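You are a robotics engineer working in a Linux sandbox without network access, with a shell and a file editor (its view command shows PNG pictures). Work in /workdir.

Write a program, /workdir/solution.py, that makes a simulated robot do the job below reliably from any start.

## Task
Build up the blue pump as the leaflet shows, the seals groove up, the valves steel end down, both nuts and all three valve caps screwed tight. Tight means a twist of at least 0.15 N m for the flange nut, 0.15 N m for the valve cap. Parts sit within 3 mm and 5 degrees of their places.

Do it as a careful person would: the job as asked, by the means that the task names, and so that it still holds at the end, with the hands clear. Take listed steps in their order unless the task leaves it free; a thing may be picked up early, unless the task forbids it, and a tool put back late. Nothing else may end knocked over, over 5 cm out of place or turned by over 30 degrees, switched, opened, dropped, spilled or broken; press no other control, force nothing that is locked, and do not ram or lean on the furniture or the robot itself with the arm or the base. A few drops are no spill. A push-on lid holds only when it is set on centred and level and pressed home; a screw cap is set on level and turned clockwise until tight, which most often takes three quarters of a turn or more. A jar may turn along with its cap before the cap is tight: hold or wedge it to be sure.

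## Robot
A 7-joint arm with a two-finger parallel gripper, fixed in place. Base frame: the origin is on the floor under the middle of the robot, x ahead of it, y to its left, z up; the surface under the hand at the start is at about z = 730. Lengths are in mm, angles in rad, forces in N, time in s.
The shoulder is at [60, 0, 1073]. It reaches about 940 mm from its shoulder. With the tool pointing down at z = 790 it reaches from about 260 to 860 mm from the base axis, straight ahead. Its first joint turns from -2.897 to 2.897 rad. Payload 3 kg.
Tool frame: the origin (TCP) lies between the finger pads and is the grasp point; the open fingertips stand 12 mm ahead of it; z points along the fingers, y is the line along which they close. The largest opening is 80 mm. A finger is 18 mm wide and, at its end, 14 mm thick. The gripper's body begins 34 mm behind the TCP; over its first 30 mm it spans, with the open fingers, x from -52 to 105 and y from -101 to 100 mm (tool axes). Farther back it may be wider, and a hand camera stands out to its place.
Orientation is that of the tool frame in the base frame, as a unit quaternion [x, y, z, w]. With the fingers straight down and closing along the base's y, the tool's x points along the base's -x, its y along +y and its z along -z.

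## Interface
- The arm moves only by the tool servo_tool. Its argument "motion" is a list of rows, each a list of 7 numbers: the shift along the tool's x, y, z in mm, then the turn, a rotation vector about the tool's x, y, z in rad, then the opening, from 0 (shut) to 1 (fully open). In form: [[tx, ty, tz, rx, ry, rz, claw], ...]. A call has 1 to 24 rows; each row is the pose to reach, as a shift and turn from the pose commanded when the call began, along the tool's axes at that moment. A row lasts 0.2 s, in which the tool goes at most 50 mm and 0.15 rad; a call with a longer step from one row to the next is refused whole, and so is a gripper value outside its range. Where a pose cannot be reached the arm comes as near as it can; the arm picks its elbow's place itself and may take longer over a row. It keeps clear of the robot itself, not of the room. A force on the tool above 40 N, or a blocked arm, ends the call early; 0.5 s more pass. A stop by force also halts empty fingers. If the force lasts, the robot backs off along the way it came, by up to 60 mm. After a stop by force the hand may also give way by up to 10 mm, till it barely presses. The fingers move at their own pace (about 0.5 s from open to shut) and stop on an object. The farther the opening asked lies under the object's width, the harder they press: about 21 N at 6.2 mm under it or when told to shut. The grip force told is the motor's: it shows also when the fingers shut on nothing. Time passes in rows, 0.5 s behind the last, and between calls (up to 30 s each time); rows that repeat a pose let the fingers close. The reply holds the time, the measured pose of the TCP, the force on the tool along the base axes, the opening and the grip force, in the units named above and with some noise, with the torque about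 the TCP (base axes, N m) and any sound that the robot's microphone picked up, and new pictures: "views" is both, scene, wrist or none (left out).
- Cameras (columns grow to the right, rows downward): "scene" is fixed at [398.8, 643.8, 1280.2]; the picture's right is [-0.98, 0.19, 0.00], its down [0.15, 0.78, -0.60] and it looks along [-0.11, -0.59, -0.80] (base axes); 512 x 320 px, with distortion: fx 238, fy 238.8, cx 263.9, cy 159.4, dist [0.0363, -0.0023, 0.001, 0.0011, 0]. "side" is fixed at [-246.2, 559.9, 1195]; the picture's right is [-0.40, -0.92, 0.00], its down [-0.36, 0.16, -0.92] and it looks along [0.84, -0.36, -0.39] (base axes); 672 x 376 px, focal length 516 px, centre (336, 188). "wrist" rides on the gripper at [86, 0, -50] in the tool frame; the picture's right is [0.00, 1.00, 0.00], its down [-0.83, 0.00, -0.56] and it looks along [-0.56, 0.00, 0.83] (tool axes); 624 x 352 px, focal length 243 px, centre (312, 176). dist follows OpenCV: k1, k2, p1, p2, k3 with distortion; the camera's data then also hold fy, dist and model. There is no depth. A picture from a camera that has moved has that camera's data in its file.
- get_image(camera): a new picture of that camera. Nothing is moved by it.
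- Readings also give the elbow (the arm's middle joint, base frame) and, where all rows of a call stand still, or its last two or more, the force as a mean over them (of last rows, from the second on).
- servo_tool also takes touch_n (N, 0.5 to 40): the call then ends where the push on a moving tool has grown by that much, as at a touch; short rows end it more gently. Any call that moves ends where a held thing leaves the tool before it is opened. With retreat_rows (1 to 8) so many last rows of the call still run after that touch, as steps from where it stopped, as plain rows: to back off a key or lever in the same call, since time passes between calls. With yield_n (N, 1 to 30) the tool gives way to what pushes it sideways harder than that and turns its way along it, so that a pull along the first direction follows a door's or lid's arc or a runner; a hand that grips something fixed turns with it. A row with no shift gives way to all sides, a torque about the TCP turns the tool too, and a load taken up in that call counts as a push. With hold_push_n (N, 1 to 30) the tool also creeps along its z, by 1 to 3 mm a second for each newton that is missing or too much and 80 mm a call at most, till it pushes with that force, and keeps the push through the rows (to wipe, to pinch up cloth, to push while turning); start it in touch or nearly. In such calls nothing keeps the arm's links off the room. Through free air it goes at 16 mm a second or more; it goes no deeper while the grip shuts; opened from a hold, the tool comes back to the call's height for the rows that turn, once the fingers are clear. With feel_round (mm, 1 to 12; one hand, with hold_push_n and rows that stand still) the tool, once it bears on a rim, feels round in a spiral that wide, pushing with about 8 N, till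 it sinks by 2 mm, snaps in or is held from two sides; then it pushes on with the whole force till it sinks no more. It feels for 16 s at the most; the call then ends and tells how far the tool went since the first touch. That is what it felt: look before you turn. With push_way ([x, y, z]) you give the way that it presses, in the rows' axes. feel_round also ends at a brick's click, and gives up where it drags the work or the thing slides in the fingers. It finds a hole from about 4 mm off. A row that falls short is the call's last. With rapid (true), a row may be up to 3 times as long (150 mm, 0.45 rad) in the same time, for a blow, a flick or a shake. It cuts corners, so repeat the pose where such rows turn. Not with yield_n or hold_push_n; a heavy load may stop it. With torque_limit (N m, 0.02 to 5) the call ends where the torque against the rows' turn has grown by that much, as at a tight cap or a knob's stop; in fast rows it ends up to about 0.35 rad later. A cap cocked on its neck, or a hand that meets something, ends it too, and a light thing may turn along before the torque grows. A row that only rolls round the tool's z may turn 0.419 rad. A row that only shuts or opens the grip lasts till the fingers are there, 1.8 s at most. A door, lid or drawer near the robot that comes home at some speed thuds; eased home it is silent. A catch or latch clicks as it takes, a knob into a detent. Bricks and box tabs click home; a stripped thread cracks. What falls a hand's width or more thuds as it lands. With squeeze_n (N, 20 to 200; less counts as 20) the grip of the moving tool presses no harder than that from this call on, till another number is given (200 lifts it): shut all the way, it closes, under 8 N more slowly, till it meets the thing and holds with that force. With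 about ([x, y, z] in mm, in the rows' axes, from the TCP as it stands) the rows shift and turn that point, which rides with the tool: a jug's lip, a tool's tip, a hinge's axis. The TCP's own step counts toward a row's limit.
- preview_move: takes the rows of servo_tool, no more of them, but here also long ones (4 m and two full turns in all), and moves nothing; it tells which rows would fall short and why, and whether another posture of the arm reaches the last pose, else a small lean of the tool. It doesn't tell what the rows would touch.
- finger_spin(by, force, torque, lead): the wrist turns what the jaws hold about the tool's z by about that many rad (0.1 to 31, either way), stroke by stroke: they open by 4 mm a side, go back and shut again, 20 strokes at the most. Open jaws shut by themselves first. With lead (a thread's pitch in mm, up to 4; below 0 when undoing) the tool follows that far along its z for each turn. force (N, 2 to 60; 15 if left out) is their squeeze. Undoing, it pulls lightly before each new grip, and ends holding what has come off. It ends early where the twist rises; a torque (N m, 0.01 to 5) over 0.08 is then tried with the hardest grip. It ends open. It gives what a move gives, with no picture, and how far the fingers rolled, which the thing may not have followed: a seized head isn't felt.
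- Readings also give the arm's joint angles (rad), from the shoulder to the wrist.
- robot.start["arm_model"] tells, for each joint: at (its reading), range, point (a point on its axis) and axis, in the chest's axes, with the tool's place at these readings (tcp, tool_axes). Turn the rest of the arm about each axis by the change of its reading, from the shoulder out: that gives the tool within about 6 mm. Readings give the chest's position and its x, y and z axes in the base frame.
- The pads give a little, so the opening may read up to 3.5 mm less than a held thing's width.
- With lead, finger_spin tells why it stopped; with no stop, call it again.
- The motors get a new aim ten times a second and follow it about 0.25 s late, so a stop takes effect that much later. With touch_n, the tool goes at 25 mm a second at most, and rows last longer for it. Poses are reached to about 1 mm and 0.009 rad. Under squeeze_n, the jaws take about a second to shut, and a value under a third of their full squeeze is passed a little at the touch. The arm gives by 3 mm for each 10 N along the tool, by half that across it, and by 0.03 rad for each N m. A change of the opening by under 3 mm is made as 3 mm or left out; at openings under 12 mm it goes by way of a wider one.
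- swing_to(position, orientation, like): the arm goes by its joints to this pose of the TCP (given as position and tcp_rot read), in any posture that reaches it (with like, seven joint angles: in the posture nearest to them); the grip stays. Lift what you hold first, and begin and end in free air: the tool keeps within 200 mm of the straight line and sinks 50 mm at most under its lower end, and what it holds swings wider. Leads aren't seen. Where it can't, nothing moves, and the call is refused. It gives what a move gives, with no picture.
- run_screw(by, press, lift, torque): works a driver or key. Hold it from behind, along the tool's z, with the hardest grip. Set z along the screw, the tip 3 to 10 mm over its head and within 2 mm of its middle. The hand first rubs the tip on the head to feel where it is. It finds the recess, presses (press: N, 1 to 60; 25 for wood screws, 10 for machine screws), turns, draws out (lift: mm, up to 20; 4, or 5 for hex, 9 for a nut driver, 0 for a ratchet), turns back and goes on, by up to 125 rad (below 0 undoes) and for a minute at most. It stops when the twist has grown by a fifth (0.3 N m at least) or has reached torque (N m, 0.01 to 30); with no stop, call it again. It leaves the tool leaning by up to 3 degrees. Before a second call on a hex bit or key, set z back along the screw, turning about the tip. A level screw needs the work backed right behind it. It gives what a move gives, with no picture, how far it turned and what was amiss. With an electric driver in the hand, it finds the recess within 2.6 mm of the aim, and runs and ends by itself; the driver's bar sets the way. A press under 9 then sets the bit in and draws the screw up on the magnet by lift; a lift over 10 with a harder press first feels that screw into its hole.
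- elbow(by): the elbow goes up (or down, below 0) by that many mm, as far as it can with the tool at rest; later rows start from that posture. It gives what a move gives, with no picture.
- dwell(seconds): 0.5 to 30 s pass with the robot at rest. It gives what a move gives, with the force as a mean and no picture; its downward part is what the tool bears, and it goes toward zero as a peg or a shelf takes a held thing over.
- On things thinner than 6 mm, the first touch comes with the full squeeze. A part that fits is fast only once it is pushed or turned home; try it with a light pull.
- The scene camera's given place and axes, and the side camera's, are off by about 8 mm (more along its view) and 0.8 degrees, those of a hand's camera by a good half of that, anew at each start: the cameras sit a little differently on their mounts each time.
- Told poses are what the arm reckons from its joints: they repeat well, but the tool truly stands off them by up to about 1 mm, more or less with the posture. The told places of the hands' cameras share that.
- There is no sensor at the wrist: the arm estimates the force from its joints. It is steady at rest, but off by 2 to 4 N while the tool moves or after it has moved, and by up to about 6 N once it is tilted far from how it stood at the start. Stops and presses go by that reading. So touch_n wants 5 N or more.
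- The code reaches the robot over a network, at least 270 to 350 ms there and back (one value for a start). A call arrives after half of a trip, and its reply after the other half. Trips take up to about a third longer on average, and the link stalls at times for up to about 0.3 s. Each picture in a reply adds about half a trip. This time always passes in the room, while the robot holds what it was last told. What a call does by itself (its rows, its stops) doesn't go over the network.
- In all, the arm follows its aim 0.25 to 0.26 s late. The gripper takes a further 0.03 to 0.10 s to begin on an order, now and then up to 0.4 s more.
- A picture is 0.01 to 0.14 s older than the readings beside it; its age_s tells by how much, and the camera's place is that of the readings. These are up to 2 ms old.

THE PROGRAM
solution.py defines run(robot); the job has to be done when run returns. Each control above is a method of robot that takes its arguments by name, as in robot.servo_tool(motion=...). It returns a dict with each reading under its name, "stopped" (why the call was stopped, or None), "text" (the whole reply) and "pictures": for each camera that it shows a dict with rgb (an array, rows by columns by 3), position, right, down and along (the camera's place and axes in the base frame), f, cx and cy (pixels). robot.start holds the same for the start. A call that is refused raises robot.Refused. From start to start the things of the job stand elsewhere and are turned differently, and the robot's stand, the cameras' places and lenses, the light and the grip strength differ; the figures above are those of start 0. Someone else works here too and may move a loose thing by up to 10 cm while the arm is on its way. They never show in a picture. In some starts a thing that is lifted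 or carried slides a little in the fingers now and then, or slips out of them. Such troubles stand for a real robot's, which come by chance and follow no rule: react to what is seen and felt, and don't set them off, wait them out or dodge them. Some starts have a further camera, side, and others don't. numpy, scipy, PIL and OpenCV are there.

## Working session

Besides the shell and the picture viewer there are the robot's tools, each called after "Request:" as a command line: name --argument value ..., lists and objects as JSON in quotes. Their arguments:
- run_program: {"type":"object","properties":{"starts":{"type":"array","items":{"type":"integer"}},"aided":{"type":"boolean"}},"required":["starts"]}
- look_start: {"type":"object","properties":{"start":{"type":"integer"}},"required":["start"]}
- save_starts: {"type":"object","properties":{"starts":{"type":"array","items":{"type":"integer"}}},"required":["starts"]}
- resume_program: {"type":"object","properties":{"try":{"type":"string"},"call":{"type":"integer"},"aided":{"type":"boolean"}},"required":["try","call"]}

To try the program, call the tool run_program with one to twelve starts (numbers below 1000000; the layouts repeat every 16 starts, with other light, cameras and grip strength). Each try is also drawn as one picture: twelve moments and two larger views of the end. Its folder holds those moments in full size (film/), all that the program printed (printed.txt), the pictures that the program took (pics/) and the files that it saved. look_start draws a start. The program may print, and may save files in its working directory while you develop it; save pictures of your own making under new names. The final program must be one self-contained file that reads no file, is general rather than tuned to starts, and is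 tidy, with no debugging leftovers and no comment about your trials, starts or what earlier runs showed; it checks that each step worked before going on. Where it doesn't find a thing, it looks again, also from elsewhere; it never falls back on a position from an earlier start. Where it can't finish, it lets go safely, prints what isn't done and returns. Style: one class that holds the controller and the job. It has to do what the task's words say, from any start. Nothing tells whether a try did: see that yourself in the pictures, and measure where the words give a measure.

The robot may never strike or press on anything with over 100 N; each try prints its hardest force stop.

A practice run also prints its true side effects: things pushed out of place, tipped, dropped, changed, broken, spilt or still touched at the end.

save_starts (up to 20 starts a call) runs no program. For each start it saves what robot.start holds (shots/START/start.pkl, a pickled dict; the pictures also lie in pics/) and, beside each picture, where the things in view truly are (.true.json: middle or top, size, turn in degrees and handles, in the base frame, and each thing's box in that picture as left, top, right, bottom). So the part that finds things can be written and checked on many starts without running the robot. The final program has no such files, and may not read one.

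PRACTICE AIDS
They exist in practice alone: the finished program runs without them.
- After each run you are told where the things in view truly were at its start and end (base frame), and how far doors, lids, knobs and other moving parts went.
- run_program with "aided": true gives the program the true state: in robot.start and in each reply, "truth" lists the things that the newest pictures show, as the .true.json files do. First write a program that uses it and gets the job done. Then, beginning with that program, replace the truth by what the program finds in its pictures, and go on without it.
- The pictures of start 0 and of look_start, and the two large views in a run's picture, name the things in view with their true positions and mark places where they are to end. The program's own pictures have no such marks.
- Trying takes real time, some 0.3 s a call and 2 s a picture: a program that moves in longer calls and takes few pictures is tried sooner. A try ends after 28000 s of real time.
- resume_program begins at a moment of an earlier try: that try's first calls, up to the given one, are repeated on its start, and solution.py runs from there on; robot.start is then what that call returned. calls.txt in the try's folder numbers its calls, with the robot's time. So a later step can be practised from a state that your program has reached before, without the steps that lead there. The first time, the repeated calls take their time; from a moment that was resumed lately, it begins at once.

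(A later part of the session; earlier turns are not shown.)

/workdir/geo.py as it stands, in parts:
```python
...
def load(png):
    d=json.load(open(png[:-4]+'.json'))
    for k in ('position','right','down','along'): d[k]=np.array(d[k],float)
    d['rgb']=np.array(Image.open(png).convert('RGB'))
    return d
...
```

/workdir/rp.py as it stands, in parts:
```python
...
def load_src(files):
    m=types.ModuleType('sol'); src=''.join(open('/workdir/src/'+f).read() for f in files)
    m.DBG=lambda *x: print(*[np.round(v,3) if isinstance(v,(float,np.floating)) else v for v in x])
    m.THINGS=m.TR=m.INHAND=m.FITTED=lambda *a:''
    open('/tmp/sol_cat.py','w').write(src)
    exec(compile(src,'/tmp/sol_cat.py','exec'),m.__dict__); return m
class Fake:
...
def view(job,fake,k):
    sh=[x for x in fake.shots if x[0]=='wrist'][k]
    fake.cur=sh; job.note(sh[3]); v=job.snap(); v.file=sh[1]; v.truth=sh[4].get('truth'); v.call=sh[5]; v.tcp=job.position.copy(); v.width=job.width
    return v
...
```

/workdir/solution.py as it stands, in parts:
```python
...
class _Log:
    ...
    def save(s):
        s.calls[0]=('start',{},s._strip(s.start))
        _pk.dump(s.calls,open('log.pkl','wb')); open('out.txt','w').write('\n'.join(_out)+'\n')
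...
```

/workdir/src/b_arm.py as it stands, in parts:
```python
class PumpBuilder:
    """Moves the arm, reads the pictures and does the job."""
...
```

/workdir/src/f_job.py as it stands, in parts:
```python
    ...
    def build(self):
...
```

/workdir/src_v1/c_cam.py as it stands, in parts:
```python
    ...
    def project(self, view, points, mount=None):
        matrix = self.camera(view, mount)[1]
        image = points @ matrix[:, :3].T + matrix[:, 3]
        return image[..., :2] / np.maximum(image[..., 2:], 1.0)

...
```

```bash
cd /workdir && cat > o.sh <<'E'
# o.sh run [from [to]] : compact log
grep -v -e '^   travel' -e '^head' -e '^guess' -e '^calib' -e '^   lower' -e '^spots' runs/$1/out.txt | grep -v ' 2[56]\.[0-9] stopped.*left the tool' | sed 's/stopped in row/r/; s/the force on the tool[a-z ]*/F /; s/ est .*//; s/\.0\([],]\)/\1/g; s/  */ /g' | cut -c1-${W:-150} | sed -n "${2:-1},${3:-\$}p"
E
python3 st.py 026; for s in 25 28 29 31; do echo == $s; sh o.sh 026_start$s | grep -n -e '!!' -e RIM -e FAILED -e MISSED -e things | cut -c1-170; done
```

```text
026_start25 cap moved [-51.93 101.84] 0.79 0.83
026_start25 cap hover 610 w 23.6 slide [-40.94  11.48 145.89] tilt 0 0
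026_start28 retainer moved [46.1 31.7] 0.05 0.0
026_start28 seal hover 309 w 26.0 slide [-75.18 -86.28 116.22] tilt 0 0
026_start28 seal aside 389 w 27.5 slide [-0.71  0.1   2.4 ] tilt 0 24
026_start28 seal aside 442 w 26.2 slide [-0.41 11.9   0.59] tilt 0 58
026_start28 seal !! sound 470 heard: thud
026_start29 head !! 95 [327.1, 270.3, 889.6] 0.0 stopped in row 4: the held thing left the tool; 
026_start29 head aside 102 w 0.0 slide [ 54.58 -53.3   34.7 ] tilt 0 0
026_start29 seal aside 396 w 27.3 slide [-0.25  0.45  1.3 ] tilt 2 21
026_start29 nut moved [ 68.7 -68.8] 0.09 0.0
026_start29 cap moved [-17.72 140.13] 0.82 0.83
026_start29 cap aside 766 w 23.5 slide [  -1.95 -246.46   36.61] tilt 0 0
026_start29 cap moved [-32.52 134.67] 0.74 0.9
026_start29 cap hover 789 w 23.5 slide [ 25.03 136.55  36.94] tilt 0 0
026_start31 head !! 466 [397.7, 327.1, 882.0] 0.0 stopped in row 4: the held thing left the tool;
026_start31 head hover 470 w 0.0 slide [-68.81  84.53 154.09] tilt 0 85
dowel 8 mean [-0.42  0.12  7.96] sd [0.8  0.36 0.38] max|x| 1.68  refind min str/share [0.63 0.66] err mean/max 1.14 1.83
retainer 12 mean [-0.17 -0.04  9.01] sd [1.14 0.41 0.54] max|x| 1.96  refind min str/share [0.47 0.54] err mean/max 1.14 1.87
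seal 16 mean [-5.33 -5.32 16.69] sd [18.32 21.03 28.24] max|x| 76.22  refind min str/share [0.58 0.54] err mean/max 0.92 1.95
head 3 mean [-23.63  28.48  67.79] sd [31.56 40.02 72.55] max|x| 68.26  refind min str/share [1.   0.59] err mean/max 0.94 1.45
nut 4 mean [ 0.15 -0.22 10.05] sd [0.76 0.35 0.27] max|x| 1.09  refind min str/share [0.77 0.72] err mean/max 1.03 1.32
valve 6 mean [-0.45  0.05 15.38] sd [0.71 0.3  0.36] max|x| 1.29  refind min str/share [0.71 0.81] err mean/max 1.03 1.73
cap 4 mean [25.76 18.5  56.24] sd [26.39 31.84 59.85] max|x| 55.22  refind min str/share [0.73 0.77] err mean/max 1.08 1.38
== 25
1:things ret(282,476) dow(79,511) ret(161,441) val(414,642) cap(582,451) dow(84,611) cap(530,553) nut(463,628) ret(358,654) nut(303,656) sea(128,366) va
59: !! 265 [127.6, 366, 744.1] 24.3 r 2: the held thing left the tool; the commanded pose is 
68: !! 296 [120.1, 542.5, 743.9] 21.7 r 2: the held thing left the tool; the commanded pose is 
69: MISSED 26.2 0.4
70:things cap(582,451) val(506,440) val(521,495) val(414,642) nut(463,628) cap(529,553) nut(303,657) sea(223,684) sea(120,542) cap(426,471) str(-1,485)1.
152: !! 617 [346.6, 547.4, 872.2] 27.4 F 40 N (the readings are from 
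154: !! 619 [361.9, 550.3, 871.8] 22.8 r 1: F 43 N (the 
155: !! 622 [368.3, 548.1, 868.4] 27.7 r 1: F 43 N (the 
== 28
1:things cap(609,-3) cap(591,55) nut(588,372) val(530,142) val(487,72) ret(330,342) nut(762,170) ret(269,422) ret(423,233) sea(513,380) sea(365,550) val
8: RIM (0, 0) 854.5
9: RIM (1.3, 0) 854.8
10: RIM (-1.3, 0) 854.5
11: RIM (2.6, 0) 855.0
12: RIM (-2.6, 0) 856.8
55:things cap(609,-3) cap(591,55) nut(588,372) val(662,299) val(487,72) val(529,142) ret(386,141) sea(512,380) sea(283,312) sea(366,550) nut(762,170) cap
67: !! 301 [366.7, 550.9, 743.3] 21.4 r 2: the held thing left the tool; the commanded pose is 
72:FAILED seal -50.0 317
73:things cap(609,-3) val(486,72) cap(591,55) val(662,300) nut(588,372) sea(513,381) sea(367,550) val(530,142) cap(610,289) sea(283,311) nut(762,170) str
77: !! 354 [367.3, 550.8, 743.6] 21.2 r 4: the held thing left the tool; the commanded pose is 
82:FAILED seal -50.0 381
84: !! tilted 389 ('cup seal', 429, 172, 767, 24)
93:FAILED seal -50.0 435
95: !! tilted 442 ('cup seal', 422, 182, 767, 58)
97: !! tilted 446 ('cup seal', 482, 99, 917, 87)
98: !! tilted 448 ('cup seal', 362, 221, 915, 88)
99: !! tilted 450 ('cup seal', 241, 339, 915, 88)
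100: !! tilted 452 ('cup seal', 327, 425, 916, 88)
101: !! tilted 454 ('cup seal', 447, 305, 917, 88)
102: !! tilted 456 ('cup seal', 567, 185, 916, 88)
103: !! tilted 459 ('cup seal', 553, 167, 917, 88)
104: !! tilted 461 ('cup seal', 432, 286, 917, 89)
105: !! tilted 463 ('cup seal', 309, 408, 915, 89)
106: !! tilted 465 ('cup seal', 396, 495, 917, 89)
107: !! tilted 467 ('cup seal', 518, 375, 916, 89)
108: !! tilted 469 ('cup seal', 639, 253, 918, 89)
109:things cap(609,-4) cap(591,55) val(530,142) sea(513,381) nut(588,372) val(487,72) nut(762,170) val(662,300) cap(610,289) sea(283,311) str(202,484)1.5 
111: !! sound 470 heard: thud
112: !! tilted 473 ('cup seal', 640, 253, 744, 90)
115: !! 484 [282.4, 310.6, 743.8] 21.4 r 4: the held thing left the tool; the commanded pose is 
129:things cap(591,55) cap(609,-4) nut(588,372) val(487,72) val(662,299) val(529,142) cap(610,289) nut(762,170) str(201,485)1.5 str(255,537)1.5 unk(567,23
130:things cap(591,54) cap(609,-4) nut(588,372) val(487,72) cap(610,289) val(530,142) nut(762,170) val(662,299) str(202,484)1.5 str(254,537)1.5 unk(637,25
131:things cap(609,-3) val(530,142) cap(591,55) nut(588,372) val(487,72) val(662,300) nut(762,170) cap(610,289) str(202,484)1.5 str(255,537)1.5 unk(637,25
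132:things cap(609,-3) nut(588,372) cap(591,55) val(662,300) val(530,143) val(487,72) nut(762,170) cap(610,290) str(201,485)1.5 str(255,537)1.5 unk(565,23
133:things cap(609,-4) cap(591,55) nut(588,372) val(486,72) val(662,299) cap(610,289) nut(762,170) val(530,143) str(202,484)1.5 str(254,537)1.5 unk(109,47
134:things cap(609,-4) val(530,142) cap(592,55) nut(588,372) val(486,72) val(662,300) nut(762,170) cap(610,289) str(202,484)1.5 str(255,537)1.5 unk(567,23
== 29
1:things sea(290,623) sea(414,578) ret(321,674) dow(319,362) sea(55,439) val(503,149) val(491,222) cap(588,198) nut(538,98) dow(546,310) cap(347,148) va
16: !! 95 [327.1, 270.3, 889.6] 0.0 r 4: the held thing left the tool; the commanded pose is 
18:things dow(320,362) sea(290,623) sea(414,577) val(502,149) cap(347,149) cap(587,198) sea(55,439) val(491,222) nut(538,98) val(552,232) nut(599,367) re
77: !! 361 [54.3, 438.5, 743.8] 24.8 r 3: the held thing left the tool; the commanded pose is 
82:FAILED seal 50.0 392
84: !! tilted 396 ('cup seal', 214, 405, 768, 21)
124:things val(491,222) val(502,149) val(552,232) cap(587,198) cap(347,148) nut(251,349) cap(417,476) str(133,556)1.5 str(186,608)1.5 unk(41,543)1.4
131: RIM (0, 0) 855.3
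132: RIM (1.3, 0) 856.2
== 31
1:things nut(727,224) ret(423,518) val(605,203) nut(471,565) dow(514,300) ret(580,462) ret(392,665) val(554,225) dow(528,512) sea(309,335) val(580,171) 
15: RIM (0, 0) 854.9
16: RIM (1.3, 0) 855.1
86:FAILED seal 0.0 366
110: !! 466 [397.7, 327.1, 882] 0.0 r 4: the held thing left the tool; the commanded pose is 
111: !! tilted 470 ('alloy pump head', 432, 359, 753, 85)
114:FAILED head 0.0 479
115:things nut(727,224) nut(472,565) val(553,225) val(605,204) val(580,171) cap(420,207) cap(688,324) cap(507,190) str(271,557)1.5 str(324,610)1.5 unk(636
116:things nut(726,224) val(605,203) nut(471,565) val(581,171) val(553,225) cap(687,324) cap(507,191) cap(419,207) str(272,556)1.5 str(324,608)1.5 unk(517
117:things nut(727,224) nut(471,565) val(581,171) val(605,203) cap(688,324) cap(419,207) val(554,225) cap(507,190) str(271,557)1.5 str(323,609)1.5 unk(517
118:things nut(726,224) val(554,225) val(580,171) val(605,203) cap(420,207) cap(687,324) nut(471,565) cap(506,190) str(271,557)1.5 str(324,610)1.5 unk(636
119:things nut(726,224) val(605,203) nut(471,565) val(553,225) val(581,171) cap(507,191) cap(687,324) cap(419,207) str(272,556)1.5 str(324,608)1.5 unk(517
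120:things nut(726,224) val(605,203) nut(471,565) val(580,171) val(553,225) cap(419,207) cap(688,325) cap(506,190) str(271,557)1.5 str(323,609)1.5 unk(517
121:things nut(726,224) nut(471,565) val(554,225) cap(420,207) cap(687,325) val(581,171) val(605,203) cap(506,191) str(271,557)1.5 str(324,610)1.5 unk(637
```

```bash
cd /workdir && sh o.sh 026_start25 124 160; echo; sh o.sh 026_start28 2 16; sh o.sh 026_start28 64 96
```

```text
 shut [ 0.44 -0.01 0.4 ] 14.8 24.8 
 inhand shut #510 w 14.8 f 24.8 tool [-0.87 -0.17 15.4 ] tilt 1 yaw 63.0
 inhand hover #515 w 14.8 f 25.4 tool [-0.46 -0.33 15.7 ] tilt 1 yaw 154.0 refit [-0.13 -0.69] 0.04 0.53
 press 0.0
FITTED valve -50.0 site [369.9 544.55] true [370, 544, 839] yaw 154.0 tilt 0 z [827, 851] t 1126.4
pick 530 valve [520.5 495.09] yaw 1.83 [0. 0. 0.] 12
 refind valve [0.35 0.05] str 0.74 share 0.94 true [521, 496, 742] yaw 13.0 tilt 0 z [730, 754]
 down [0.45 0.56 0.3 ] 
 shut [-0.25 -0.24 0.5 ] 14.8 25.0 
 inhand shut #540 w 14.8 f 25.0 tool [-0.89 -0.69 15.5 ] tilt 0 yaw 13.0
 inhand hover #545 w 14.8 f 24.4 tool [-1.02 0.27 15.29] tilt 1 yaw 88.0 refit [ 0.09 -0.57] -0.19 0.53
 press 0.3
FITTED valve 0.0 site [319.9 544.46] true [320, 545, 839] yaw 88.0 tilt 0 z [827, 851] t 1174.7
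pick 562 valve [414.02 642.11] yaw 3.93 [0. 0. 0.] 12
 refind valve [0.61 0.37] str 0.73 share 0.88 true [415, 643, 742] yaw -107.0 tilt 0 z [730, 754]
 down [-0.13 -0.38 -0.3 ] 
 shut [-0.03 -0.38 0. ] 14.8 25.4 
 inhand shut #575 w 14.8 f 25.4 tool [ 0.99 -0.45 14.99] tilt 1 yaw -107.0
 inhand hover #580 w 14.8 f 25.1 tool [ 0.93 0.44 15.5 ] tilt 0 yaw -151.0 refit [-0.16 -0.11] 0.32 0.59
 press -0.1
FITTED valve 50.0 site [269.9 544.36] true [270, 545, 839] yaw -151.0 tilt 0 z [827, 851] t 1219.8
pick 592 cap [529.44 552.74] yaw 2.62 [0. 0. 0.] 12
 refind cap [0.63 0.1 ] str 0.79 share 0.83 true [582, 451, 739] yaw -62.0 tilt 0 z [730, 749]
 down [0.03 0.16 0. ] 
 shut [-0.07 0.16 -0.1 ] 23.6 25.1 
 inhand shut #605 w 23.6 f 25.1 tool [96.16 62.17 10.71] tilt 0 yaw -62.0
 inhand hover #610 w 23.6 f 25.7 tool [ 55.22 73.65 156.6 ] tilt 0 yaw 18.0 refit [-0.16 -0.78] 0.05 0.41
 set 843.1
 !! 617 [346.6, 547.4, 872.2] 27.4 F 40 N (the readings are from 
 spin [346.6 547.4 872.2] 7.5 F 40 N (the readings are from 27.4
 !! 619 [361.9, 550.3, 871.8] 22.8 r 1: F 43 N (the 
 !! 622 [368.3, 548.1, 868.4] 27.7 r 1: F 43 N (the 
 spin [368.6 543.7 870.2] 8.38 the grip shut on nothing 0.0
 spin [368.6 543.7 870.2] 0.0 the jaws are shut, and hold nothing 0.0
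 spin [368.6 543.7 870.2] 0.0 the jaws are shut, and hold nothing 0.0
 spin [368.6 543.7 870.2] 0.0 the jaws are shut, and hold nothing 0.0
 spin [368.6 543.7 870.2] 0.0 the jaws are shut, and hold nothing 0.0

pick 59 dowel [293.39 521.18] yaw 2.27 [0. 0. 0.] 12
 refind dowel [0.79 0.54] str 0.66 share 0.87 true [294, 522, 736] yaw 141.0 tilt 0 z [730, 742]
 down [ 0.22 -0.22 0.2 ] 
 shut [ 0.12 -0.22 0.1 ] 14.3 23.5 
 inhand shut #67 w 14.3 f 23.5 tool [-0.58 -0.09 8.1 ] tilt 0 yaw 141.0
 inhand hover #72 w 14.3 f 22.9 tool [-0.94 0.09 8.2 ] tilt 0 yaw 146.0 refit [ 0.25 -0.55] -0.07 0.70
 RIM (0, 0) 854.5
 RIM (1.3, 0) 854.8
 RIM (-1.3, 0) 854.5
 RIM (2.6, 0) 855.0
 RIM (-2.6, 0) 856.8
 seen 0.38
FITTED dowel -92.0 site [535.69 235.4 ] true [535, 235, 800] yaw 144.0 tilt 0 z [794, 806] t None
pick 109 dowel [215.22 400.33] yaw 2.88 [0. 0. 0.] 12
 refind dowel [-0.15 0.1 ] str 0.74 share 0.9 true [215, 401, 736] yaw -180.0 tilt 0 z [730, 742]
pick 293 seal [365.79 549.7 ] yaw 1.83 [0. 0. 0.] 12
 refind seal [0.61 1.25] str 0.73 share 0.68 true [366, 551, 734] yaw 82.0 tilt 0 z [730, 738]
 down [ 0.4 -0.05 0.4 ] 
 !! 301 [366.7, 550.9, 743.3] 21.4 r 2: the held thing left the tool; the commanded pose is 
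 shut [ 0.4 -0.05 0.3 ] 26.4 6.1 
 inhand shut #304 w 26.4 f 6.1 tool [-1.04 -0.49 9.8 ] tilt 0 yaw 83.0
 inhand hover #309 w 26.0 f 0.1 tool [-76.22 -86.77 126.02] tilt 0 yaw 53.0 refit [0.17 0. ] -0.14 0.60
 press None
FAILED seal -50.0 317
things cap(609,-3) val(486,72) cap(591,55) val(662,300) nut(588,372) sea(513,381) sea(367,550) val(530,142) cap(610,289) sea(283,311) nut(762,170) str
pick 344 seal [366.68 550.48] yaw 1.83 [0. 0. 0.] 12
 refind seal [ 0.47 -0.01] str 0.71 share 0.56 true [366, 552, 734] yaw 83.0 tilt 0 z [730, 738]
 down [ 0.15 0.33 -0.1 ] 
 !! 354 [367.3, 550.8, 743.6] 21.2 r 4: the held thing left the tool; the commanded pose is 
 shut [0.15 0.23 0.1 ] 26.4 1.4 
 inhand shut #357 w 26.4 f 1.4 tool [-1.33 -0.05 9.6 ] tilt 0 yaw 83.0
 inhand hover #362 w 26.4 f 1.4 tool [-1.16 -0.03 9.9 ] tilt 0 yaw 113.0 refit [ 0. -0.16] -0.26 0.56
 press 14.7
FAILED seal -50.0 381
aside 381 [426.97 171.45 730. ] 6.72 12
 !! tilted 389 ('cup seal', 429, 172, 767, 24)
 inhand aside #389 w 27.5 f 7.0 tool [-2.04 0.05 12. ] tilt 24 yaw -4.0
pick 395 seal [426.8 171.6] yaw 13.01 [0. 0. 0.] 12
 refind seal [1.59 0.86] str 0.73 share 0.75 true [428, 172, 734] yaw -1.0 tilt 0 z [730, 738]
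 down [ 0.01 -0.36 0.2 ] 
 shut [-0.09 -0.26 0.4 ] 25.5 2.5 
 inhand shut #407 w 25.5 f 2.5 tool [ 0.4 -0.04 9.9 ] tilt 0 yaw -1.0
 inhand hover #412 w 25.5 f 2.2 tool [-0.79 -0.23 10.3 ] tilt 0 yaw 109.0 refit [0. 0.12] -0.15 0.54
 press 4.2
FAILED seal -50.0 435
aside 435 [426.97 171.45 730. ] 6.72 12
 !! tilted 442 ('cup seal', 422, 182, 767, 58)
 inhand aside #442 w 26.2 f 0.0 tool [-0.01 11.86 10.49] tilt 58 yaw 10.0
```

```bash
cd /workdir && cat > cl.py <<'E'
import pickle,sys,numpy as np
np.set_printoptions(precision=2,suppress=True,linewidth=200)
C=pickle.load(open(f'runs/{sys.argv[1]}/log.pkl','rb'))
for i in range(int(sys.argv[2]),int(sys.argv[3])+1):
    n,kw,r=C[i]
    if n=='get_image': print(i,'img'); continue
    m=kw.get('motion'); o={k:v for k,v in kw.items() if k not in('motion','views')}
    print(i,n[:5],(f'{len(m)}x',np.round(m[-1],1)[[0,1,2,5]].tolist(),round(m[-1][6]*80,1)) if m else '',*[f'{k[:5]}={v}' for k,v in o.items()],'t',r['time_s'],r['position'],'F',r['wrist_force'],'w',r['gripper_width'],r['grasp_force'],*([np.array(r['joint angles'])] if len(sys.argv)>4 else []),(r.get('stopped') or '')[11:50])
E
python3 cl.py 026_start29 93 96 j; python3 cl.py 026_start31 464 467 j; echo; python3 cl.py 026_start25 609 619 j; echo; python3 cl.py 026_start28 352 380
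```

```text
93 img
94 servo ('3x', [-0.0, 0.0, -15.0, 0.0], 0.0) t 139.9 [326.1, 270.6, 786.1] F [0.8, -0.3, -7.5] w 47.2 33.0 [ 1.18  0.26 -0.28  2.74  0.43  0.17 -1.94] 
95 servo ('5x', [0.1, 0.3, -143.9, -0.0], 0.0) t 142.7 [327.1, 270.3, 889.6] F [1.3, -1.8, -2.0] w 0.0 26.4 [ 1.28 -0.15 -0.53  2.78 -0.16  0.5  -1.51] row 4: the held thing left the tool; th
96 servo ('2x', [-0.9, 0.6, -40.4, 0.0], 0.0) t 143.9 [326.8, 270.1, 929.8] F [0.4, -0.7, -0.7] w 0.0 25.4 [ 1.24 -0.28 -0.49  2.77 -0.22  0.64 -1.47] 
464 img
465 servo ('3x', [0.0, 0.0, -15.0, -0.0], 0.0) t 701.4 [398.0, 328.1, 786.2] F [-0.4, 1.1, -6.8] w 47.5 23.9 [ 0.95  0.38 -0.14  2.47  0.18  0.3  -1.73] 
466 servo ('5x', [0.1, 0.3, -143.8, -0.0], 0.0) t 703.0 [397.7, 327.1, 882.0] F [-0.3, 0.4, 0.5] w 0.0 14.3 [ 0.98  0.11 -0.2   2.5   0.04  0.54 -1.62] row 4: the held thing left the tool; th
467 servo ('2x', [-0.5, -0.7, -48.0, -0.0], 0.0) t 704.3 [397.8, 327.5, 929.7] F [-0.1, 0.0, -0.8] w 0.0 14.8 [ 0.97 -0.   -0.2   2.48  0.    0.67 -1.59] 

609 servo ('1x', [0.2, -0.1, 9.0, -0.0], 0.0) t 1248.4 [370.8, 544.8, 896.0] F [0.1, 0.9, 0.1] w 23.6 25.7 [ 0.58  0.51  0.51  1.91 -0.34  0.8  -1.88] 
610 img
611 servo ('6x', [0.0, 0.1, 20.1, 0.0], 0.0) touch=8 t 1251.1 [370.2, 545.0, 876.2] F [-0.5, -0.3, 0.4] w 23.6 25.1 [ 0.59  0.55  0.5   1.91 -0.36  0.77 -1.86] 
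612 servo ('1x', [-0.2, 0.3, -0.0, 0.0], 0.0) t 1252.2 [370.3, 545.0, 876.4] F [-0.6, -0.3, 0.1] w 23.6 24.7 [ 0.59  0.55  0.5   1.91 -0.36  0.77 -1.86] 
613 servo ('1x', [-0.3, 0.3, 0.1, 0.0], 0.0) t 1253.3 [370.0, 544.2, 876.3] F [0.1, 0.2, 0.1] w 23.6 25.6 [ 0.59  0.55  0.49  1.92 -0.36  0.77 -1.85] 
614 servo ('1x', [-0.1, -0.2, 0.1, -0.0], 0.0) t 1254.4 [369.8, 544.3, 876.0] F [-1.4, 0.7, 1.2] w 23.6 25.2 [ 0.59  0.55  0.49  1.91 -0.37  0.77 -1.85] 
615 servo ('9x', [-0.1, -0.1, 17.1, 0.0], 0.0) touch=7 t 1257.0 [369.9, 544.2, 863.0] F [0.9, 0.2, 0.6] w 23.6 24.9 [ 0.6   0.57  0.48  1.91 -0.38  0.75 -1.84] row 8: the force on the tool changed by
616 servo ('3x', [-0.0, -0.0, 4.1, 0.0], 0.0) touch=7 t 1258.6 [369.9, 544.2, 863.0] F [0.8, 0.4, 0.9] w 23.6 25.1 [ 0.6   0.57  0.48  1.91 -0.38  0.75 -1.84] row 3: the force on the tool changed by
617 finge  by=12 force=40 torqu=0.3 lead=1.5 t 1300.7 [346.6, 547.4, 872.2] F [-1.4, 1.0, 2.7] w 27.4 0.1 [ 0.77  0.5   0.33  1.95 -0.23  0.73 -0.7 ] n the tool passed its limit at 40 N (th
618 servo ('1x', [7.8, -14.5, 7.5, -0.0], 27.4) t 1301.8 [358.4, 549.1, 872.1] F [-12.5, 1.2, 16.6] w 25.5 0.1 [ 0.76  0.52  0.33  1.93 -0.24  0.73 -0.73] 
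619 servo ('1x', [6.0, -6.3, 7.6, 0.0], 27.4) t 1303.1 [361.9, 550.3, 871.8] F [-0.3, -0.5, 4.2] w 22.8 0.1 [ 0.76  0.52  0.32  1.92 -0.25  0.72 -0.72] row 1: the force on the tool passed its

352 servo ('6x', [-0.7, -0.5, 16.4, -0.0], 39.0) touch=8 t 535.6 [367.3, 550.8, 743.4] F [0.9, -1.5, 1.1] w 38.9 0.1 
353 servo ('5x', [0.0, 0.0, 0.0, 0.0], 30.0) t 537.5 [367.3, 550.8, 743.6] F [0.8, -1.5, 1.2] w 29.9 0.0 
354 servo ('5x', [0.0, 0.0, 0.0, 0.0], 26.0) t 539.1 [367.3, 550.8, 743.6] F [1.0, -1.6, 1.2] w 21.2 12.3 row 4: the held thing left the tool; th
355 servo ('5x', [0.0, 0.0, 0.0, 0.0], 26.0) t 541.4 [367.3, 550.7, 743.6] F [0.8, -1.5, 1.4] w 26.4 1.4 
356 img
357 img
358 servo ('3x', [0.0, 0.0, -15.0, 0.0], 26.0) t 544.0 [367.5, 550.5, 758.4] F [0.9, -2.0, -1.1] w 26.4 1.4 
359 servo ('5x', [-0.2, -0.2, -146.6, -0.0], 26.0) t 545.9 [367.0, 550.5, 904.5] F [0.6, 0.0, 0.6] w 26.4 1.6 
360 servo ('8x', [311.7, -60.5, -0.5, -0.5], 26.0) t 548.6 [506.2, 265.3, 906.0] F [0.9, -0.9, 0.7] w 26.4 1.1 
361 servo ('2x', [0.1, 0.6, 45.4, 0.0], 26.0) t 549.9 [505.8, 265.2, 859.9] F [0.6, -1.6, 0.8] w 26.4 1.4 
362 img
363 img
364 servo ('5x', [-0.1, -0.1, 19.3, 0.0], 26.0) touch=8 t 552.9 [506.1, 265.3, 840.6] F [0.2, -0.8, 2.1] w 26.4 1.6 
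365 servo ('10x', [-0.1, -0.0, 20.0, 0.0], 26.0) touch=7 t 556.0 [505.2, 265.3, 821.3] F [-0.9, -0.9, 2.0] w 26.2 1.0 
366 servo ('3x', [0.0, 0.0, 0.0, 0.0], 39.0) t 557.6 [505.3, 265.3, 821.3] F [0.1, -0.2, 1.1] w 39.4 0.0 
367 servo ('4x', [0.0, 0.0, -20.0, 0.0], 39.0) t 559.3 [505.4, 265.3, 841.5] F [0.5, -0.9, 0.5] w 39.4 0.1 
368 servo ('1x', [0.0, 0.0, -6.5, -0.0], 39.0) t 560.4 [505.4, 265.3, 847.5] F [0.5, -1.2, 0.1] w 39.4 0.2 
369 servo ('1x', [0.6, -0.2, 0.0, -0.0], 20.5) t 562.0 [506.8, 264.7, 847.5] F [0.3, -1.4, 1.0] w 20.4 0.0 
370 servo ('2x', [0.0, 0.0, 0.0, 0.0], 20.5) t 563.3 [506.8, 264.7, 847.6] F [0.4, -1.2, 1.1] w 20.4 0.0 
371 servo ('1x', [-0.6, 0.3, 0.0, -0.0], 20.5) t 564.5 [505.8, 265.2, 847.2] F [0.7, -1.2, 1.1] w 20.4 0.0 
372 servo ('14x', [0.1, 0.0, 27.7, 0.0], 20.5) touch=13 t 567.1 [507.2, 265.3, 839.3] F [0.5, -1.1, 3.7] w 20.4 0.2 row 9: the force on the tool changed by
373 servo ('10x', [0.0, -0.0, 19.8, -0.0], 20.5) touch=13 t 569.0 [506.9, 264.7, 838.7] F [-1.2, -2.0, 5.1] w 20.6 0.1 row 5: the force on the tool changed by
374 servo ('2x', [-0.0, 0.0, -10.0, -0.0], 20.5) t 570.4 [505.7, 264.6, 847.7] F [-0.1, -0.8, 0.6] w 20.4 0.0 
375 servo ('3x', [0.0, 0.0, 0.0, 0.0], 42.0) t 572.0 [505.7, 264.9, 847.9] F [-0.1, -0.5, 0.6] w 42.3 0.1 
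376 servo ('8x', [0.1, 0.0, 15.7, 0.0], 42.0) touch=7 t 574.5 [505.9, 265.1, 832.5] F [-1.5, -0.4, 1.8] w 42.3 0.1 
377 servo ('5x', [0.0, 0.0, 0.0, 0.0], 30.0) t 576.5 [505.8, 265.0, 832.4] F [-1.5, -0.4, 1.5] w 30.4 0.1 
378 servo ('5x', [0.0, 0.0, 0.0, 0.0], 26.0) t 578.8 [505.6, 264.9, 832.5] F [-1.6, -0.4, 1.9] w 27.5 6.1 
379 servo ('5x', [0.0, 0.0, 0.0, 0.0], 26.0) t 580.7 [505.6, 264.9, 832.6] F [-1.6, -0.2, 2.2] w 27.5 6.1 
380 servo ('10x', [-0.1, -0.0, -28.3, 0.0], 26.0) touch=25 t 583.5 [505.8, 265.0, 860.3] F [-0.5, -1.0, 0.3] w 27.5 6.7 
```

```bash
cd /workdir && cat crops.py; grep -l -i seal runs/0[01]*/out.txt runs/02[0-3]*/out.txt 2>/dev/null | head -20; ls runs | head -40 | tr '\n' ' '
```

```text
"""crops.py run call1 call2 ... -> v/a.png (centre crops of wrist pictures taken at those call numbers)"""
from rp import *
f=Fake(sys.argv[1]); ims=[]
for c in sys.argv[2:]:
    sh=min([x for x in f.shots if x[0]=='wrist'],key=lambda x:abs(x[5]-int(c)))
    im=Image.open(sh[1]).convert('RGB').crop((212,120,412,300)).resize((400,360),Image.LANCZOS)
    im=(255*(np.array(im)/255.)**0.7).astype(np.uint8); cv2.putText(im,str(sh[5]),(4,16),0,.6,(255,255,0),1); ims.append(im)
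while len(ims)%4: ims.append(0*ims[0])
Image.fromarray(np.vstack([np.hstack(ims[i:i+4]) for i in range(0,len(ims),4)])).save('v/a.png')
runs/009_start1/out.txt
runs/010_start1/out.txt
runs/011_start1/out.txt
runs/012_start1/out.txt
runs/013_start1/out.txt
002_start7 003_start7 005_start0 005_start1 005_start2 005_start3 005_start4 005_start5 005_start6 005_start8 006_start1 007_start1 008_start1 009_start1 010_start1 011_start1 012_start1 013_start1 014_start1 015_start1 016_start1 017_start1 018_start1 019_start1 020_start1 021_start14 021_start9 022_start0 022_start1 022_start2 022_start3 022_start4 022_start5 022_start6 022_start7 023_start10 023_start11 023_start12 023_start13 023_start14 
```

```bash
cd /workdir && python3 crops.py 026_start28 304 357 363 389 407 413 442 450 2>&1 | tail -1; python3 crops.py runs/026_start28 304 357 363 389 407 413 442 450; grep -h -i -A6 'seal' runs/012_start1/out.txt runs/013_start1/out.txt | cut -c1-140 | head -50
```

```text
FileNotFoundError: [Errno 2] No such file or directory: '026_start28/log.pkl'
   truth cup seal [618.0, 195.0, 911.0] 13.0 0 [907.0, 915.0]
above t 157.7 [595.1, -19.0, 840.2] F [0.8, -2.0, 2.1] M [0.23, 0.28, 0.0] w 26.2 0.8 
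   truth cup seal [595.0, -19.0, 830.0] 103.0 0 [826.0, 835.0]
deep 14 t 159.1 [595.4, -19.4, 837.1] F [0.4, -1.2, 2.3] M [0.15, 0.18, -0.01] w 26.2 1.1 
   truth cup seal [595.0, -19.0, 827.0] 103.0 0 [823.0, 831.0]
deep 12 t 160.5 [595.3, -19.4, 835.5] F [0.3, -1.0, 2.3] M [-0.04, 0.14, 0.06] w 26.2 0.8 
   truth cup seal [595.0, -19.0, 826.0] 103.0 0 [822.0, 830.0]
deep 10 t 161.9 [595.3, -19.5, 833.2] F [0.7, -0.5, 2.3] M [-0.02, 0.14, 0.03] w 26.2 1.1 
   truth cup seal [595.0, -19.0, 824.0] 103.0 2 [819.0, 828.0]
deep 8 t 163.3 [595.5, -19.6, 831.1] F [-0.3, -0.3, 2.2] M [0.07, 0.09, 0.11] w 26.2 1.2 stopped in row 2: the held thing left the tool; the
   truth cup seal [595.0, -20.0, 824.0] 99.0 3 [819.0, 829.0]
deep 6 t 165.2 [595.1, -19.3, 828.3] F [-0.4, -0.5, 4.0] M [0.01, 0.23, 0.2] w 26.2 1.8 
   truth cup seal [595.0, -20.0, 824.0] 97.0 1 [819.0, 828.0]
deep 2 t 166.9 [595.4, -19.1, 823.8] F [1.1, 0.3, 2.7] M [-0.06, 0.24, 0.16] w 27.2 6.0 
   truth cup seal [595.0, -20.0, 821.0] 97.0 5 [816.0, 827.0]
deep -2 t 168.7 [595.3, -19.3, 820.5] F [0.3, -0.2, 1.4] M [-0.1, 0.24, 0.24] w 27.8 7.5 
   truth cup seal [595.0, -20.0, 817.0] 97.0 5 [812.0, 823.0]
deep -5 t 170.3 [595.2, -19.3, 818.0] F [-0.5, -0.6, 3.4] M [-0.15, 0.3, 0.16] w 27.8 7.2 
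   truth cup seal [595.0, -20.0, 816.0] 97.0 5 [810.0, 821.0]
open t 172.3 [595.3, -19.3, 817.3] F [0.7, -0.4, 1.5] M [-0.05, 0.28, 0.15] w 43.8 0.0 
   truth cup seal [595.0, -20.0, 815.0] 97.0 5 [810.0, 821.0]
   truth cup seal [595.0, -20.0, 815.0] 97.0 5 [810.0, 821.0]
press t 179.7 [595.2, -19.3, 823.7] F [-2.8, -2.3, 8.1] M [0.23, 0.14, 0.03] w 19.8 0.0 stopped in row 12: the force on the tool changed by 
   truth cup seal [595.0, -20.0, 808.0] 97.0 0 [804.0, 812.0]
press t 181.8 [594.8, -19.3, 823.7] F [-0.7, -2.2, 4.8] M [0.3, 0.21, 0.02] w 19.8 0.0 stopped in row 5: the force on the tool changed by as
   truth cup seal [595.0, -20.0, 808.0] 97.0 0 [803.0, 812.0]
push t 184.5 [594.9, -19.0, 821.9] F [-9.0, -1.8, 28.1] M [0.39, 0.43, -0.11] w 19.8 0.4 
   truth cup seal [595.0, -20.0, 807.0] 97.0 1 [802.0, 811.0]
   truth cup seal [595.0, -20.0, 808.0] 97.0 0 [804.0, 812.0]
--
   truth seal retainer [595.0, -20.0, 799.0] -105.0 0 [794.0, 804.0]
gripped t 112.4 [400.5, 221.1, 743.8] F [0.7, -0.3, 2.2] M [-0.01, 0.24, 0.04] w 31.0 40.3 stops so far: 1, the hardest at 40 N
lifted t 114.3 [400.2, 220.0, 921.0] F [-1.6, -2.0, -0.2] M [0.24, -0.11, 0.02] w 31.0 39.9 stops so far: 1, the hardest at 40 N
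feel t 130.3 [595.3, -69.8, 807.7] F [1.2, -1.2, 0.9] M [0.23, 0.16, 0.08] w 31.0 40.2 the tool went since the first touch: [-0.5, -0.6, -0.
   truth seal retainer [595.0, -70.0, 799.0] -9.0 0 [794.0, 804.0]
gripped t 144.9 [684.5, 79.3, 744.4] F [-0.2, -1.8, 0.0] M [0.12, 0.11, 0.14] w 31.0 39.8 stops so far: 1, the hardest at 40 N
lifted t 147.1 [683.9, 78.8, 919.6] F [0.7, -1.0, 0.6] M [0.04, 0.18, 0.02] w 31.0 39.8 stops so far: 1, the hardest at 40 N
feel t 172.8 [595.6, -118.5, 811.0] F [-0.7, -6.5, 6.6] M [0.1, 0.0, 0.0] w 31.0 40.3 the tool went since the first touch: [0.0, 0.7, -0.9] 
   truth seal retainer [595.0, -120.0, 799.0] -54.0 0 [794.0, 804.0]
grip t 198.6 [618.0, 194.7, 743.6] F [0.9, -1.7, 2.4] M [0.17, 0.27, -0.02] w 26.2 1.1 stops so far: 1, the hardest at 40 N
   truth cup seal [595.0, -20.0, 832.0] 103.0 2 [827.0, 836.0]
deep t 212.8 [595.3, -19.4, 818.3] F [2.7, -2.0, 2.2] M [0.18, 0.14, 0.11] w 27.2 5.0 stops so far: 1, the hardest at 40 N
   truth cup seal [595.0, -20.0, 821.0] 97.0 6 [815.0, 827.0]
   truth cup seal [595.0, -20.0, 808.0] 97.0 0 [804.0, 812.0]
press t 223.0 [594.7, -18.1, 823.3] F [-1.3, -2.6, 5.2] M [0.2, 0.07, 0.08] w 20.5 0.0 stops so far: 1, the hardest at 40 N | stopped in row
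   truth cup seal [595.0, -20.0, 807.0] 97.0 0 [803.0, 811.0]
push t 225.4 [594.7, -18.3, 822.2] F [-7.7, -1.8, 21.0] M [0.17, 0.1, 0.06] w 20.8 0.1 stops so far: 1, the hardest at 40 N
up t 227.0 [594.7, -19.1, 834.7] F [-0.2, -0.9, 2.0] M [0.1, 0.13, 0.02] w 20.8 0.1 stops so far: 1, the hardest at 40 N
   truth cup seal [595.0, -20.0, 808.0] 97.0 0 [804.0, 812.0]
grip t 245.4 [713.0, 252.0, 743.8] F [0.5, -1.8, 0.9] M [0.05, 0.05, 0.09] w 26.0 1.7 stops so far: 1, the hardest at 40 N
```

View /workdir/v/a.png

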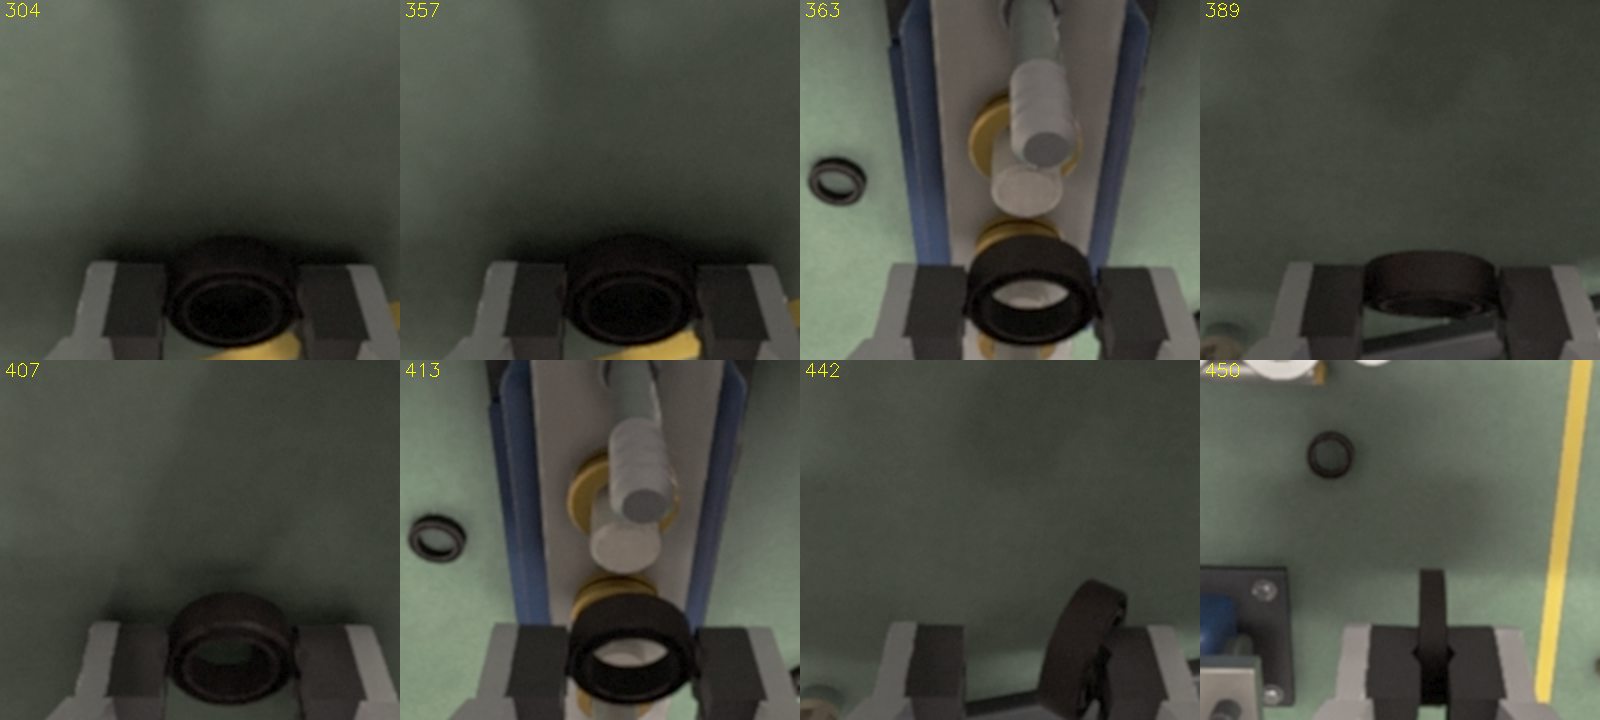

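```bash
cd /workdir && python3 st.py 024 025 | grep -v -e moved -e ' mean ' | cut -c1-120; sh o.sh 026_start29 74 92 | grep -v -e down -e '^ shut'| cut -c1-120;  sh o.sh 026_start31 79 96 | grep -v -e down -e '^ shut'| cut -c1-120; grep -h -B3 '  press' runs/026_*/out.txt | grep -e lower -e press | cut -c1-60 | head -0
```

```text
024_start1 valve !! sound 472 heard: thud
025_start10 nut aside 392 w 16.2 slide [-0.49 -0.4   0.07] tilt 6 7
025_start10 cap hover 544 w 23.5 slide [-56.61 -93.34  33.82] tilt 0 0
025_start13 head aside 338 w 47.3 slide [2.3  0.23 1.89] tilt 0 1
025_start14 cap hover 569 w 23.6 slide [-105.43   35.78  141.82] tilt 0 0
025_start2 cap hover 776 w 23.7 slide [155.43 -39.64 141.86] tilt 0 0
025_start4 cap hover 545 w 23.5 slide [145.8  -12.65 142.57] tilt 0 0
025_start9 head aside 252 w 47.3 slide [-2.63  0.02  0.48] tilt 0 0
025_start9 head !! 477 [319.9, 388.1, 882.1] 0.0 stopped in row 4: the held thing left the tool;
025_start9 head aside 483 w 0.0 slide [ -3.99 -41.66  36.9 ] tilt 0 85
pick 349 seal [ 55.4 438.74] yaw 3.67 [0. 0. 0.] 6
 refind seal [-0.75 -0.44] str 0.83 share 0.84 true [54, 439, 734] yaw -47.0 tilt 0 z [730, 738]
 !! 361 [54.3, 438.5, 743.8] 24.8 r 3: the held thing left the tool; the commanded pose is 
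 inhand shut #364 w 24.8 f 2.7 tool [ 0. -0.62 9.8 ] tilt 2 yaw -49.0
 inhand hover #369 w 24.8 f 2.6 tool [-0.52 0.1 9. ] tilt 2 yaw -125.0 refit [-0.36 -0. ] 0.04 0.74
 press 14.1
FAILED seal 50.0 392
aside 392 [214.1 404.98 730. ] 2.53 12
 !! tilted 396 ('cup seal', 214, 405, 768, 21)
 inhand aside #396 w 27.3 f 9.3 tool [-0.25 -0.17 11.1 ] tilt 21 yaw -121.0
pick 402 seal [213.8 405.3] yaw 8.72 [0. 0. 0.] 12
 refind seal [0.83 0.2 ] str 0.83 share 0.85 true [214, 406, 734] yaw -118.0 tilt 0 z [730, 738]
 inhand shut #415 w 26.2 f 1.7 tool [-1.29 -0.22 9.7 ] tilt 0 yaw -118.0
 inhand hover #420 w 26.2 f 1.3 tool [-1.83 -0.49 9.69] tilt 0 yaw -123.0 refit [-0.2 0.16] 0.02 0.73
 press -1.5
FITTED seal -50.0 site [576.21 337.1 ] true [576, 336, 808] yaw -154.0 tilt 0 z [804, 812] t 523.0
pick 347 seal [325.48 445.06] yaw 1.83 [0. 0. 0.] 11.5
 refind seal [-0.38 0.53] str 0.58 share 0.69 true [326, 445, 734] yaw 34.0 tilt 0 z [730, 738]
 inhand shut #358 w 26.1 f 1.6 tool [0.58 0.13 8.6 ] tilt 1 yaw 34.0
 inhand hover #364 w 26.1 f 1.5 tool [0.5 0.35 8.6 ] tilt 1 yaw 66.0 refit [0.05 0.21] -0.06 0.56
FAILED seal 0.0 366
aside 366 [374.87 469.24 730. ] 2.01 11.5
 inhand aside #372 w 26.1 f 1.4 tool [1.02 0.59 9. ] tilt 1 yaw 47.0
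pick 377 seal [374.8 468.9] yaw 2.02 [0. 0. 0.] 11.5
 refind seal [ 0.05 -0.58] str 0.79 share 0.65 true [375, 468, 734] yaw 47.0 tilt 0 z [730, 738]
 inhand shut #392 w 26.1 f 1.4 tool [ 0.84 -0.08 10.2 ] tilt 0 yaw 47.0
 inhand hover #397 w 26.1 f 1.1 tool [ 0.93 0.97 10.81] tilt 0 yaw 67.0 refit [-0.08 -0.2 ] -0.02 0.61
 press -1.2
FITTED seal 0.0 site [540.72 372.31] true [541, 371, 808] yaw 69.0 tilt 0 z [804, 812] t 619.0
```

```bash
cd /workdir && cat > rs.py <<'E'
"""Replays a run's own solution.py on its logged replies up to a call; gives the job's state there."""
from rp import *
class Stop(BaseException): pass
class Play:
    Refused=type('Refused',(Exception,),{})
    def __init__(s,run,upto):
        s.f=Fake(run); s.start=s.f.start; s.i=0; s.upto=upto; s.files={x[5]:x[1] for x in s.f.shots}
    def __getattr__(s,name):
        def g(**kw):
            if s.i>=s.upto: raise Stop
            s.i+=1; n,k,r=s.f.calls[s.i]; assert n==name,(s.i,n,name)
            if r.get('pictures'):
                r=dict(r); r['pictures']={c:dict(p,rgb=np.array(Image.open(s.files[s.i]).convert('RGB'))) for c,p in r['pictures'].items()}
            return r
        return g
def state(run,upto):
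    """plain-data state after call `upto`"""
    cache=f'/workdir/v/st_{os.path.basename(run)}_{upto}.pkl'
    if os.path.exists(cache): return pickle.load(open(cache,'rb'))
    m=types.ModuleType('old'); exec(compile(open(run+'/solution.py').read(),run+'/solution.py','exec'),m.__dict__)
    m._L=m._Log(Play(run,upto)); job=m.PumpBuilder(m._L)
    if hasattr(m,'SETUP'): m.SETUP(job)
    try: (m.DEV(job) if hasattr(m,'DEV') else job.build())
    except Stop: pass
    d={k:v for k,v in vars(job).items() if k not in('robot','to_do')}
    d['done']=17-len(job.to_do) if hasattr(job,'to_do') else 0
    d['things']=[dict(vars(t),kind=t.kind.name) for t in job.things]
    d['held']=job.held and dict(vars(job.held),kind=job.held.kind.name)
    pickle.dump(d,open(cache,'wb')); return d
def restore(S,job,d):
    K={k.name:k for k in vars(S).values() if isinstance(k,types.SimpleNamespace) and hasattr(k,'rings')}
    for k,v in d.items():
        if k not in('things','held','done'): setattr(job,k,v)
    job.things=[types.SimpleNamespace(**dict(t,kind=K[t['kind']])) for t in d['things']]
    job.held=d['held'] and types.SimpleNamespace(**dict(d['held'],kind=K[d['held']['kind']]))
    job.to_do=job.to_do[d['done']:]
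ALL=['a_head.py','b_arm.py','c_cam.py','d_see.py','e_plan.py','f_job.py']
def load(run,upto,quiet=True):
    S=load_src(ALL)
    if quiet: S.DBG=lambda *a:None
    f=Fake(run); S._L=f; job=S.PumpBuilder(f); restore(S,job,state(run,upto)); return S,job,f
def views(job,f,a,b):
    W=[x for x in f.shots if x[0]=='wrist']; return [view(job,f,k) for k,x in enumerate(W) if a<=x[5]<=b]
E
cat > t23.py <<'E'
from rs import *
S,job,f=load('runs/026_start31',479)
V=views(job,f,480,505); ims=[]
c=np.array([432,359,753.])
for v in V:
    p=job.project(v,c); print(v.call,p.round(),np.linalg.norm(v.eye-c).round())
    if 40<p[0]<584 and 30<p[1]<320:
        p=p.astype(int); im=np.array(Image.fromarray(v.rgb).crop((p[0]-130,p[1]-65,p[0]+130,p[1]+65)).resize((780,390),Image.BICUBIC)); ims.append(im)
ims=ims[:6]
while len(ims)%2: ims.append(0*ims[0])
Image.fromarray(np.vstack([np.hstack(ims[i:i+2]) for i in range(0,len(ims),2)])).save('v/a.png')
E
time python3 t23.py
```

```text
482 [467. 204.] 329.0
484 [323. 205.] 272.0
486 [174. 205.] 315.0
488 [153.  96.] 294.0
490 [323.  96.] 250.0
492 [492.  95.] 310.0
495 [217. 277.] 348.0
497 [314. 208.] 275.0
499 [450. 201.] 314.0
501 [452. 315.] 373.0
503 [347. 320.] 340.0
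505 [261. 375.] 398.0
real	0m14.776s
user	0m14.925s
sys	0m0.203s
```

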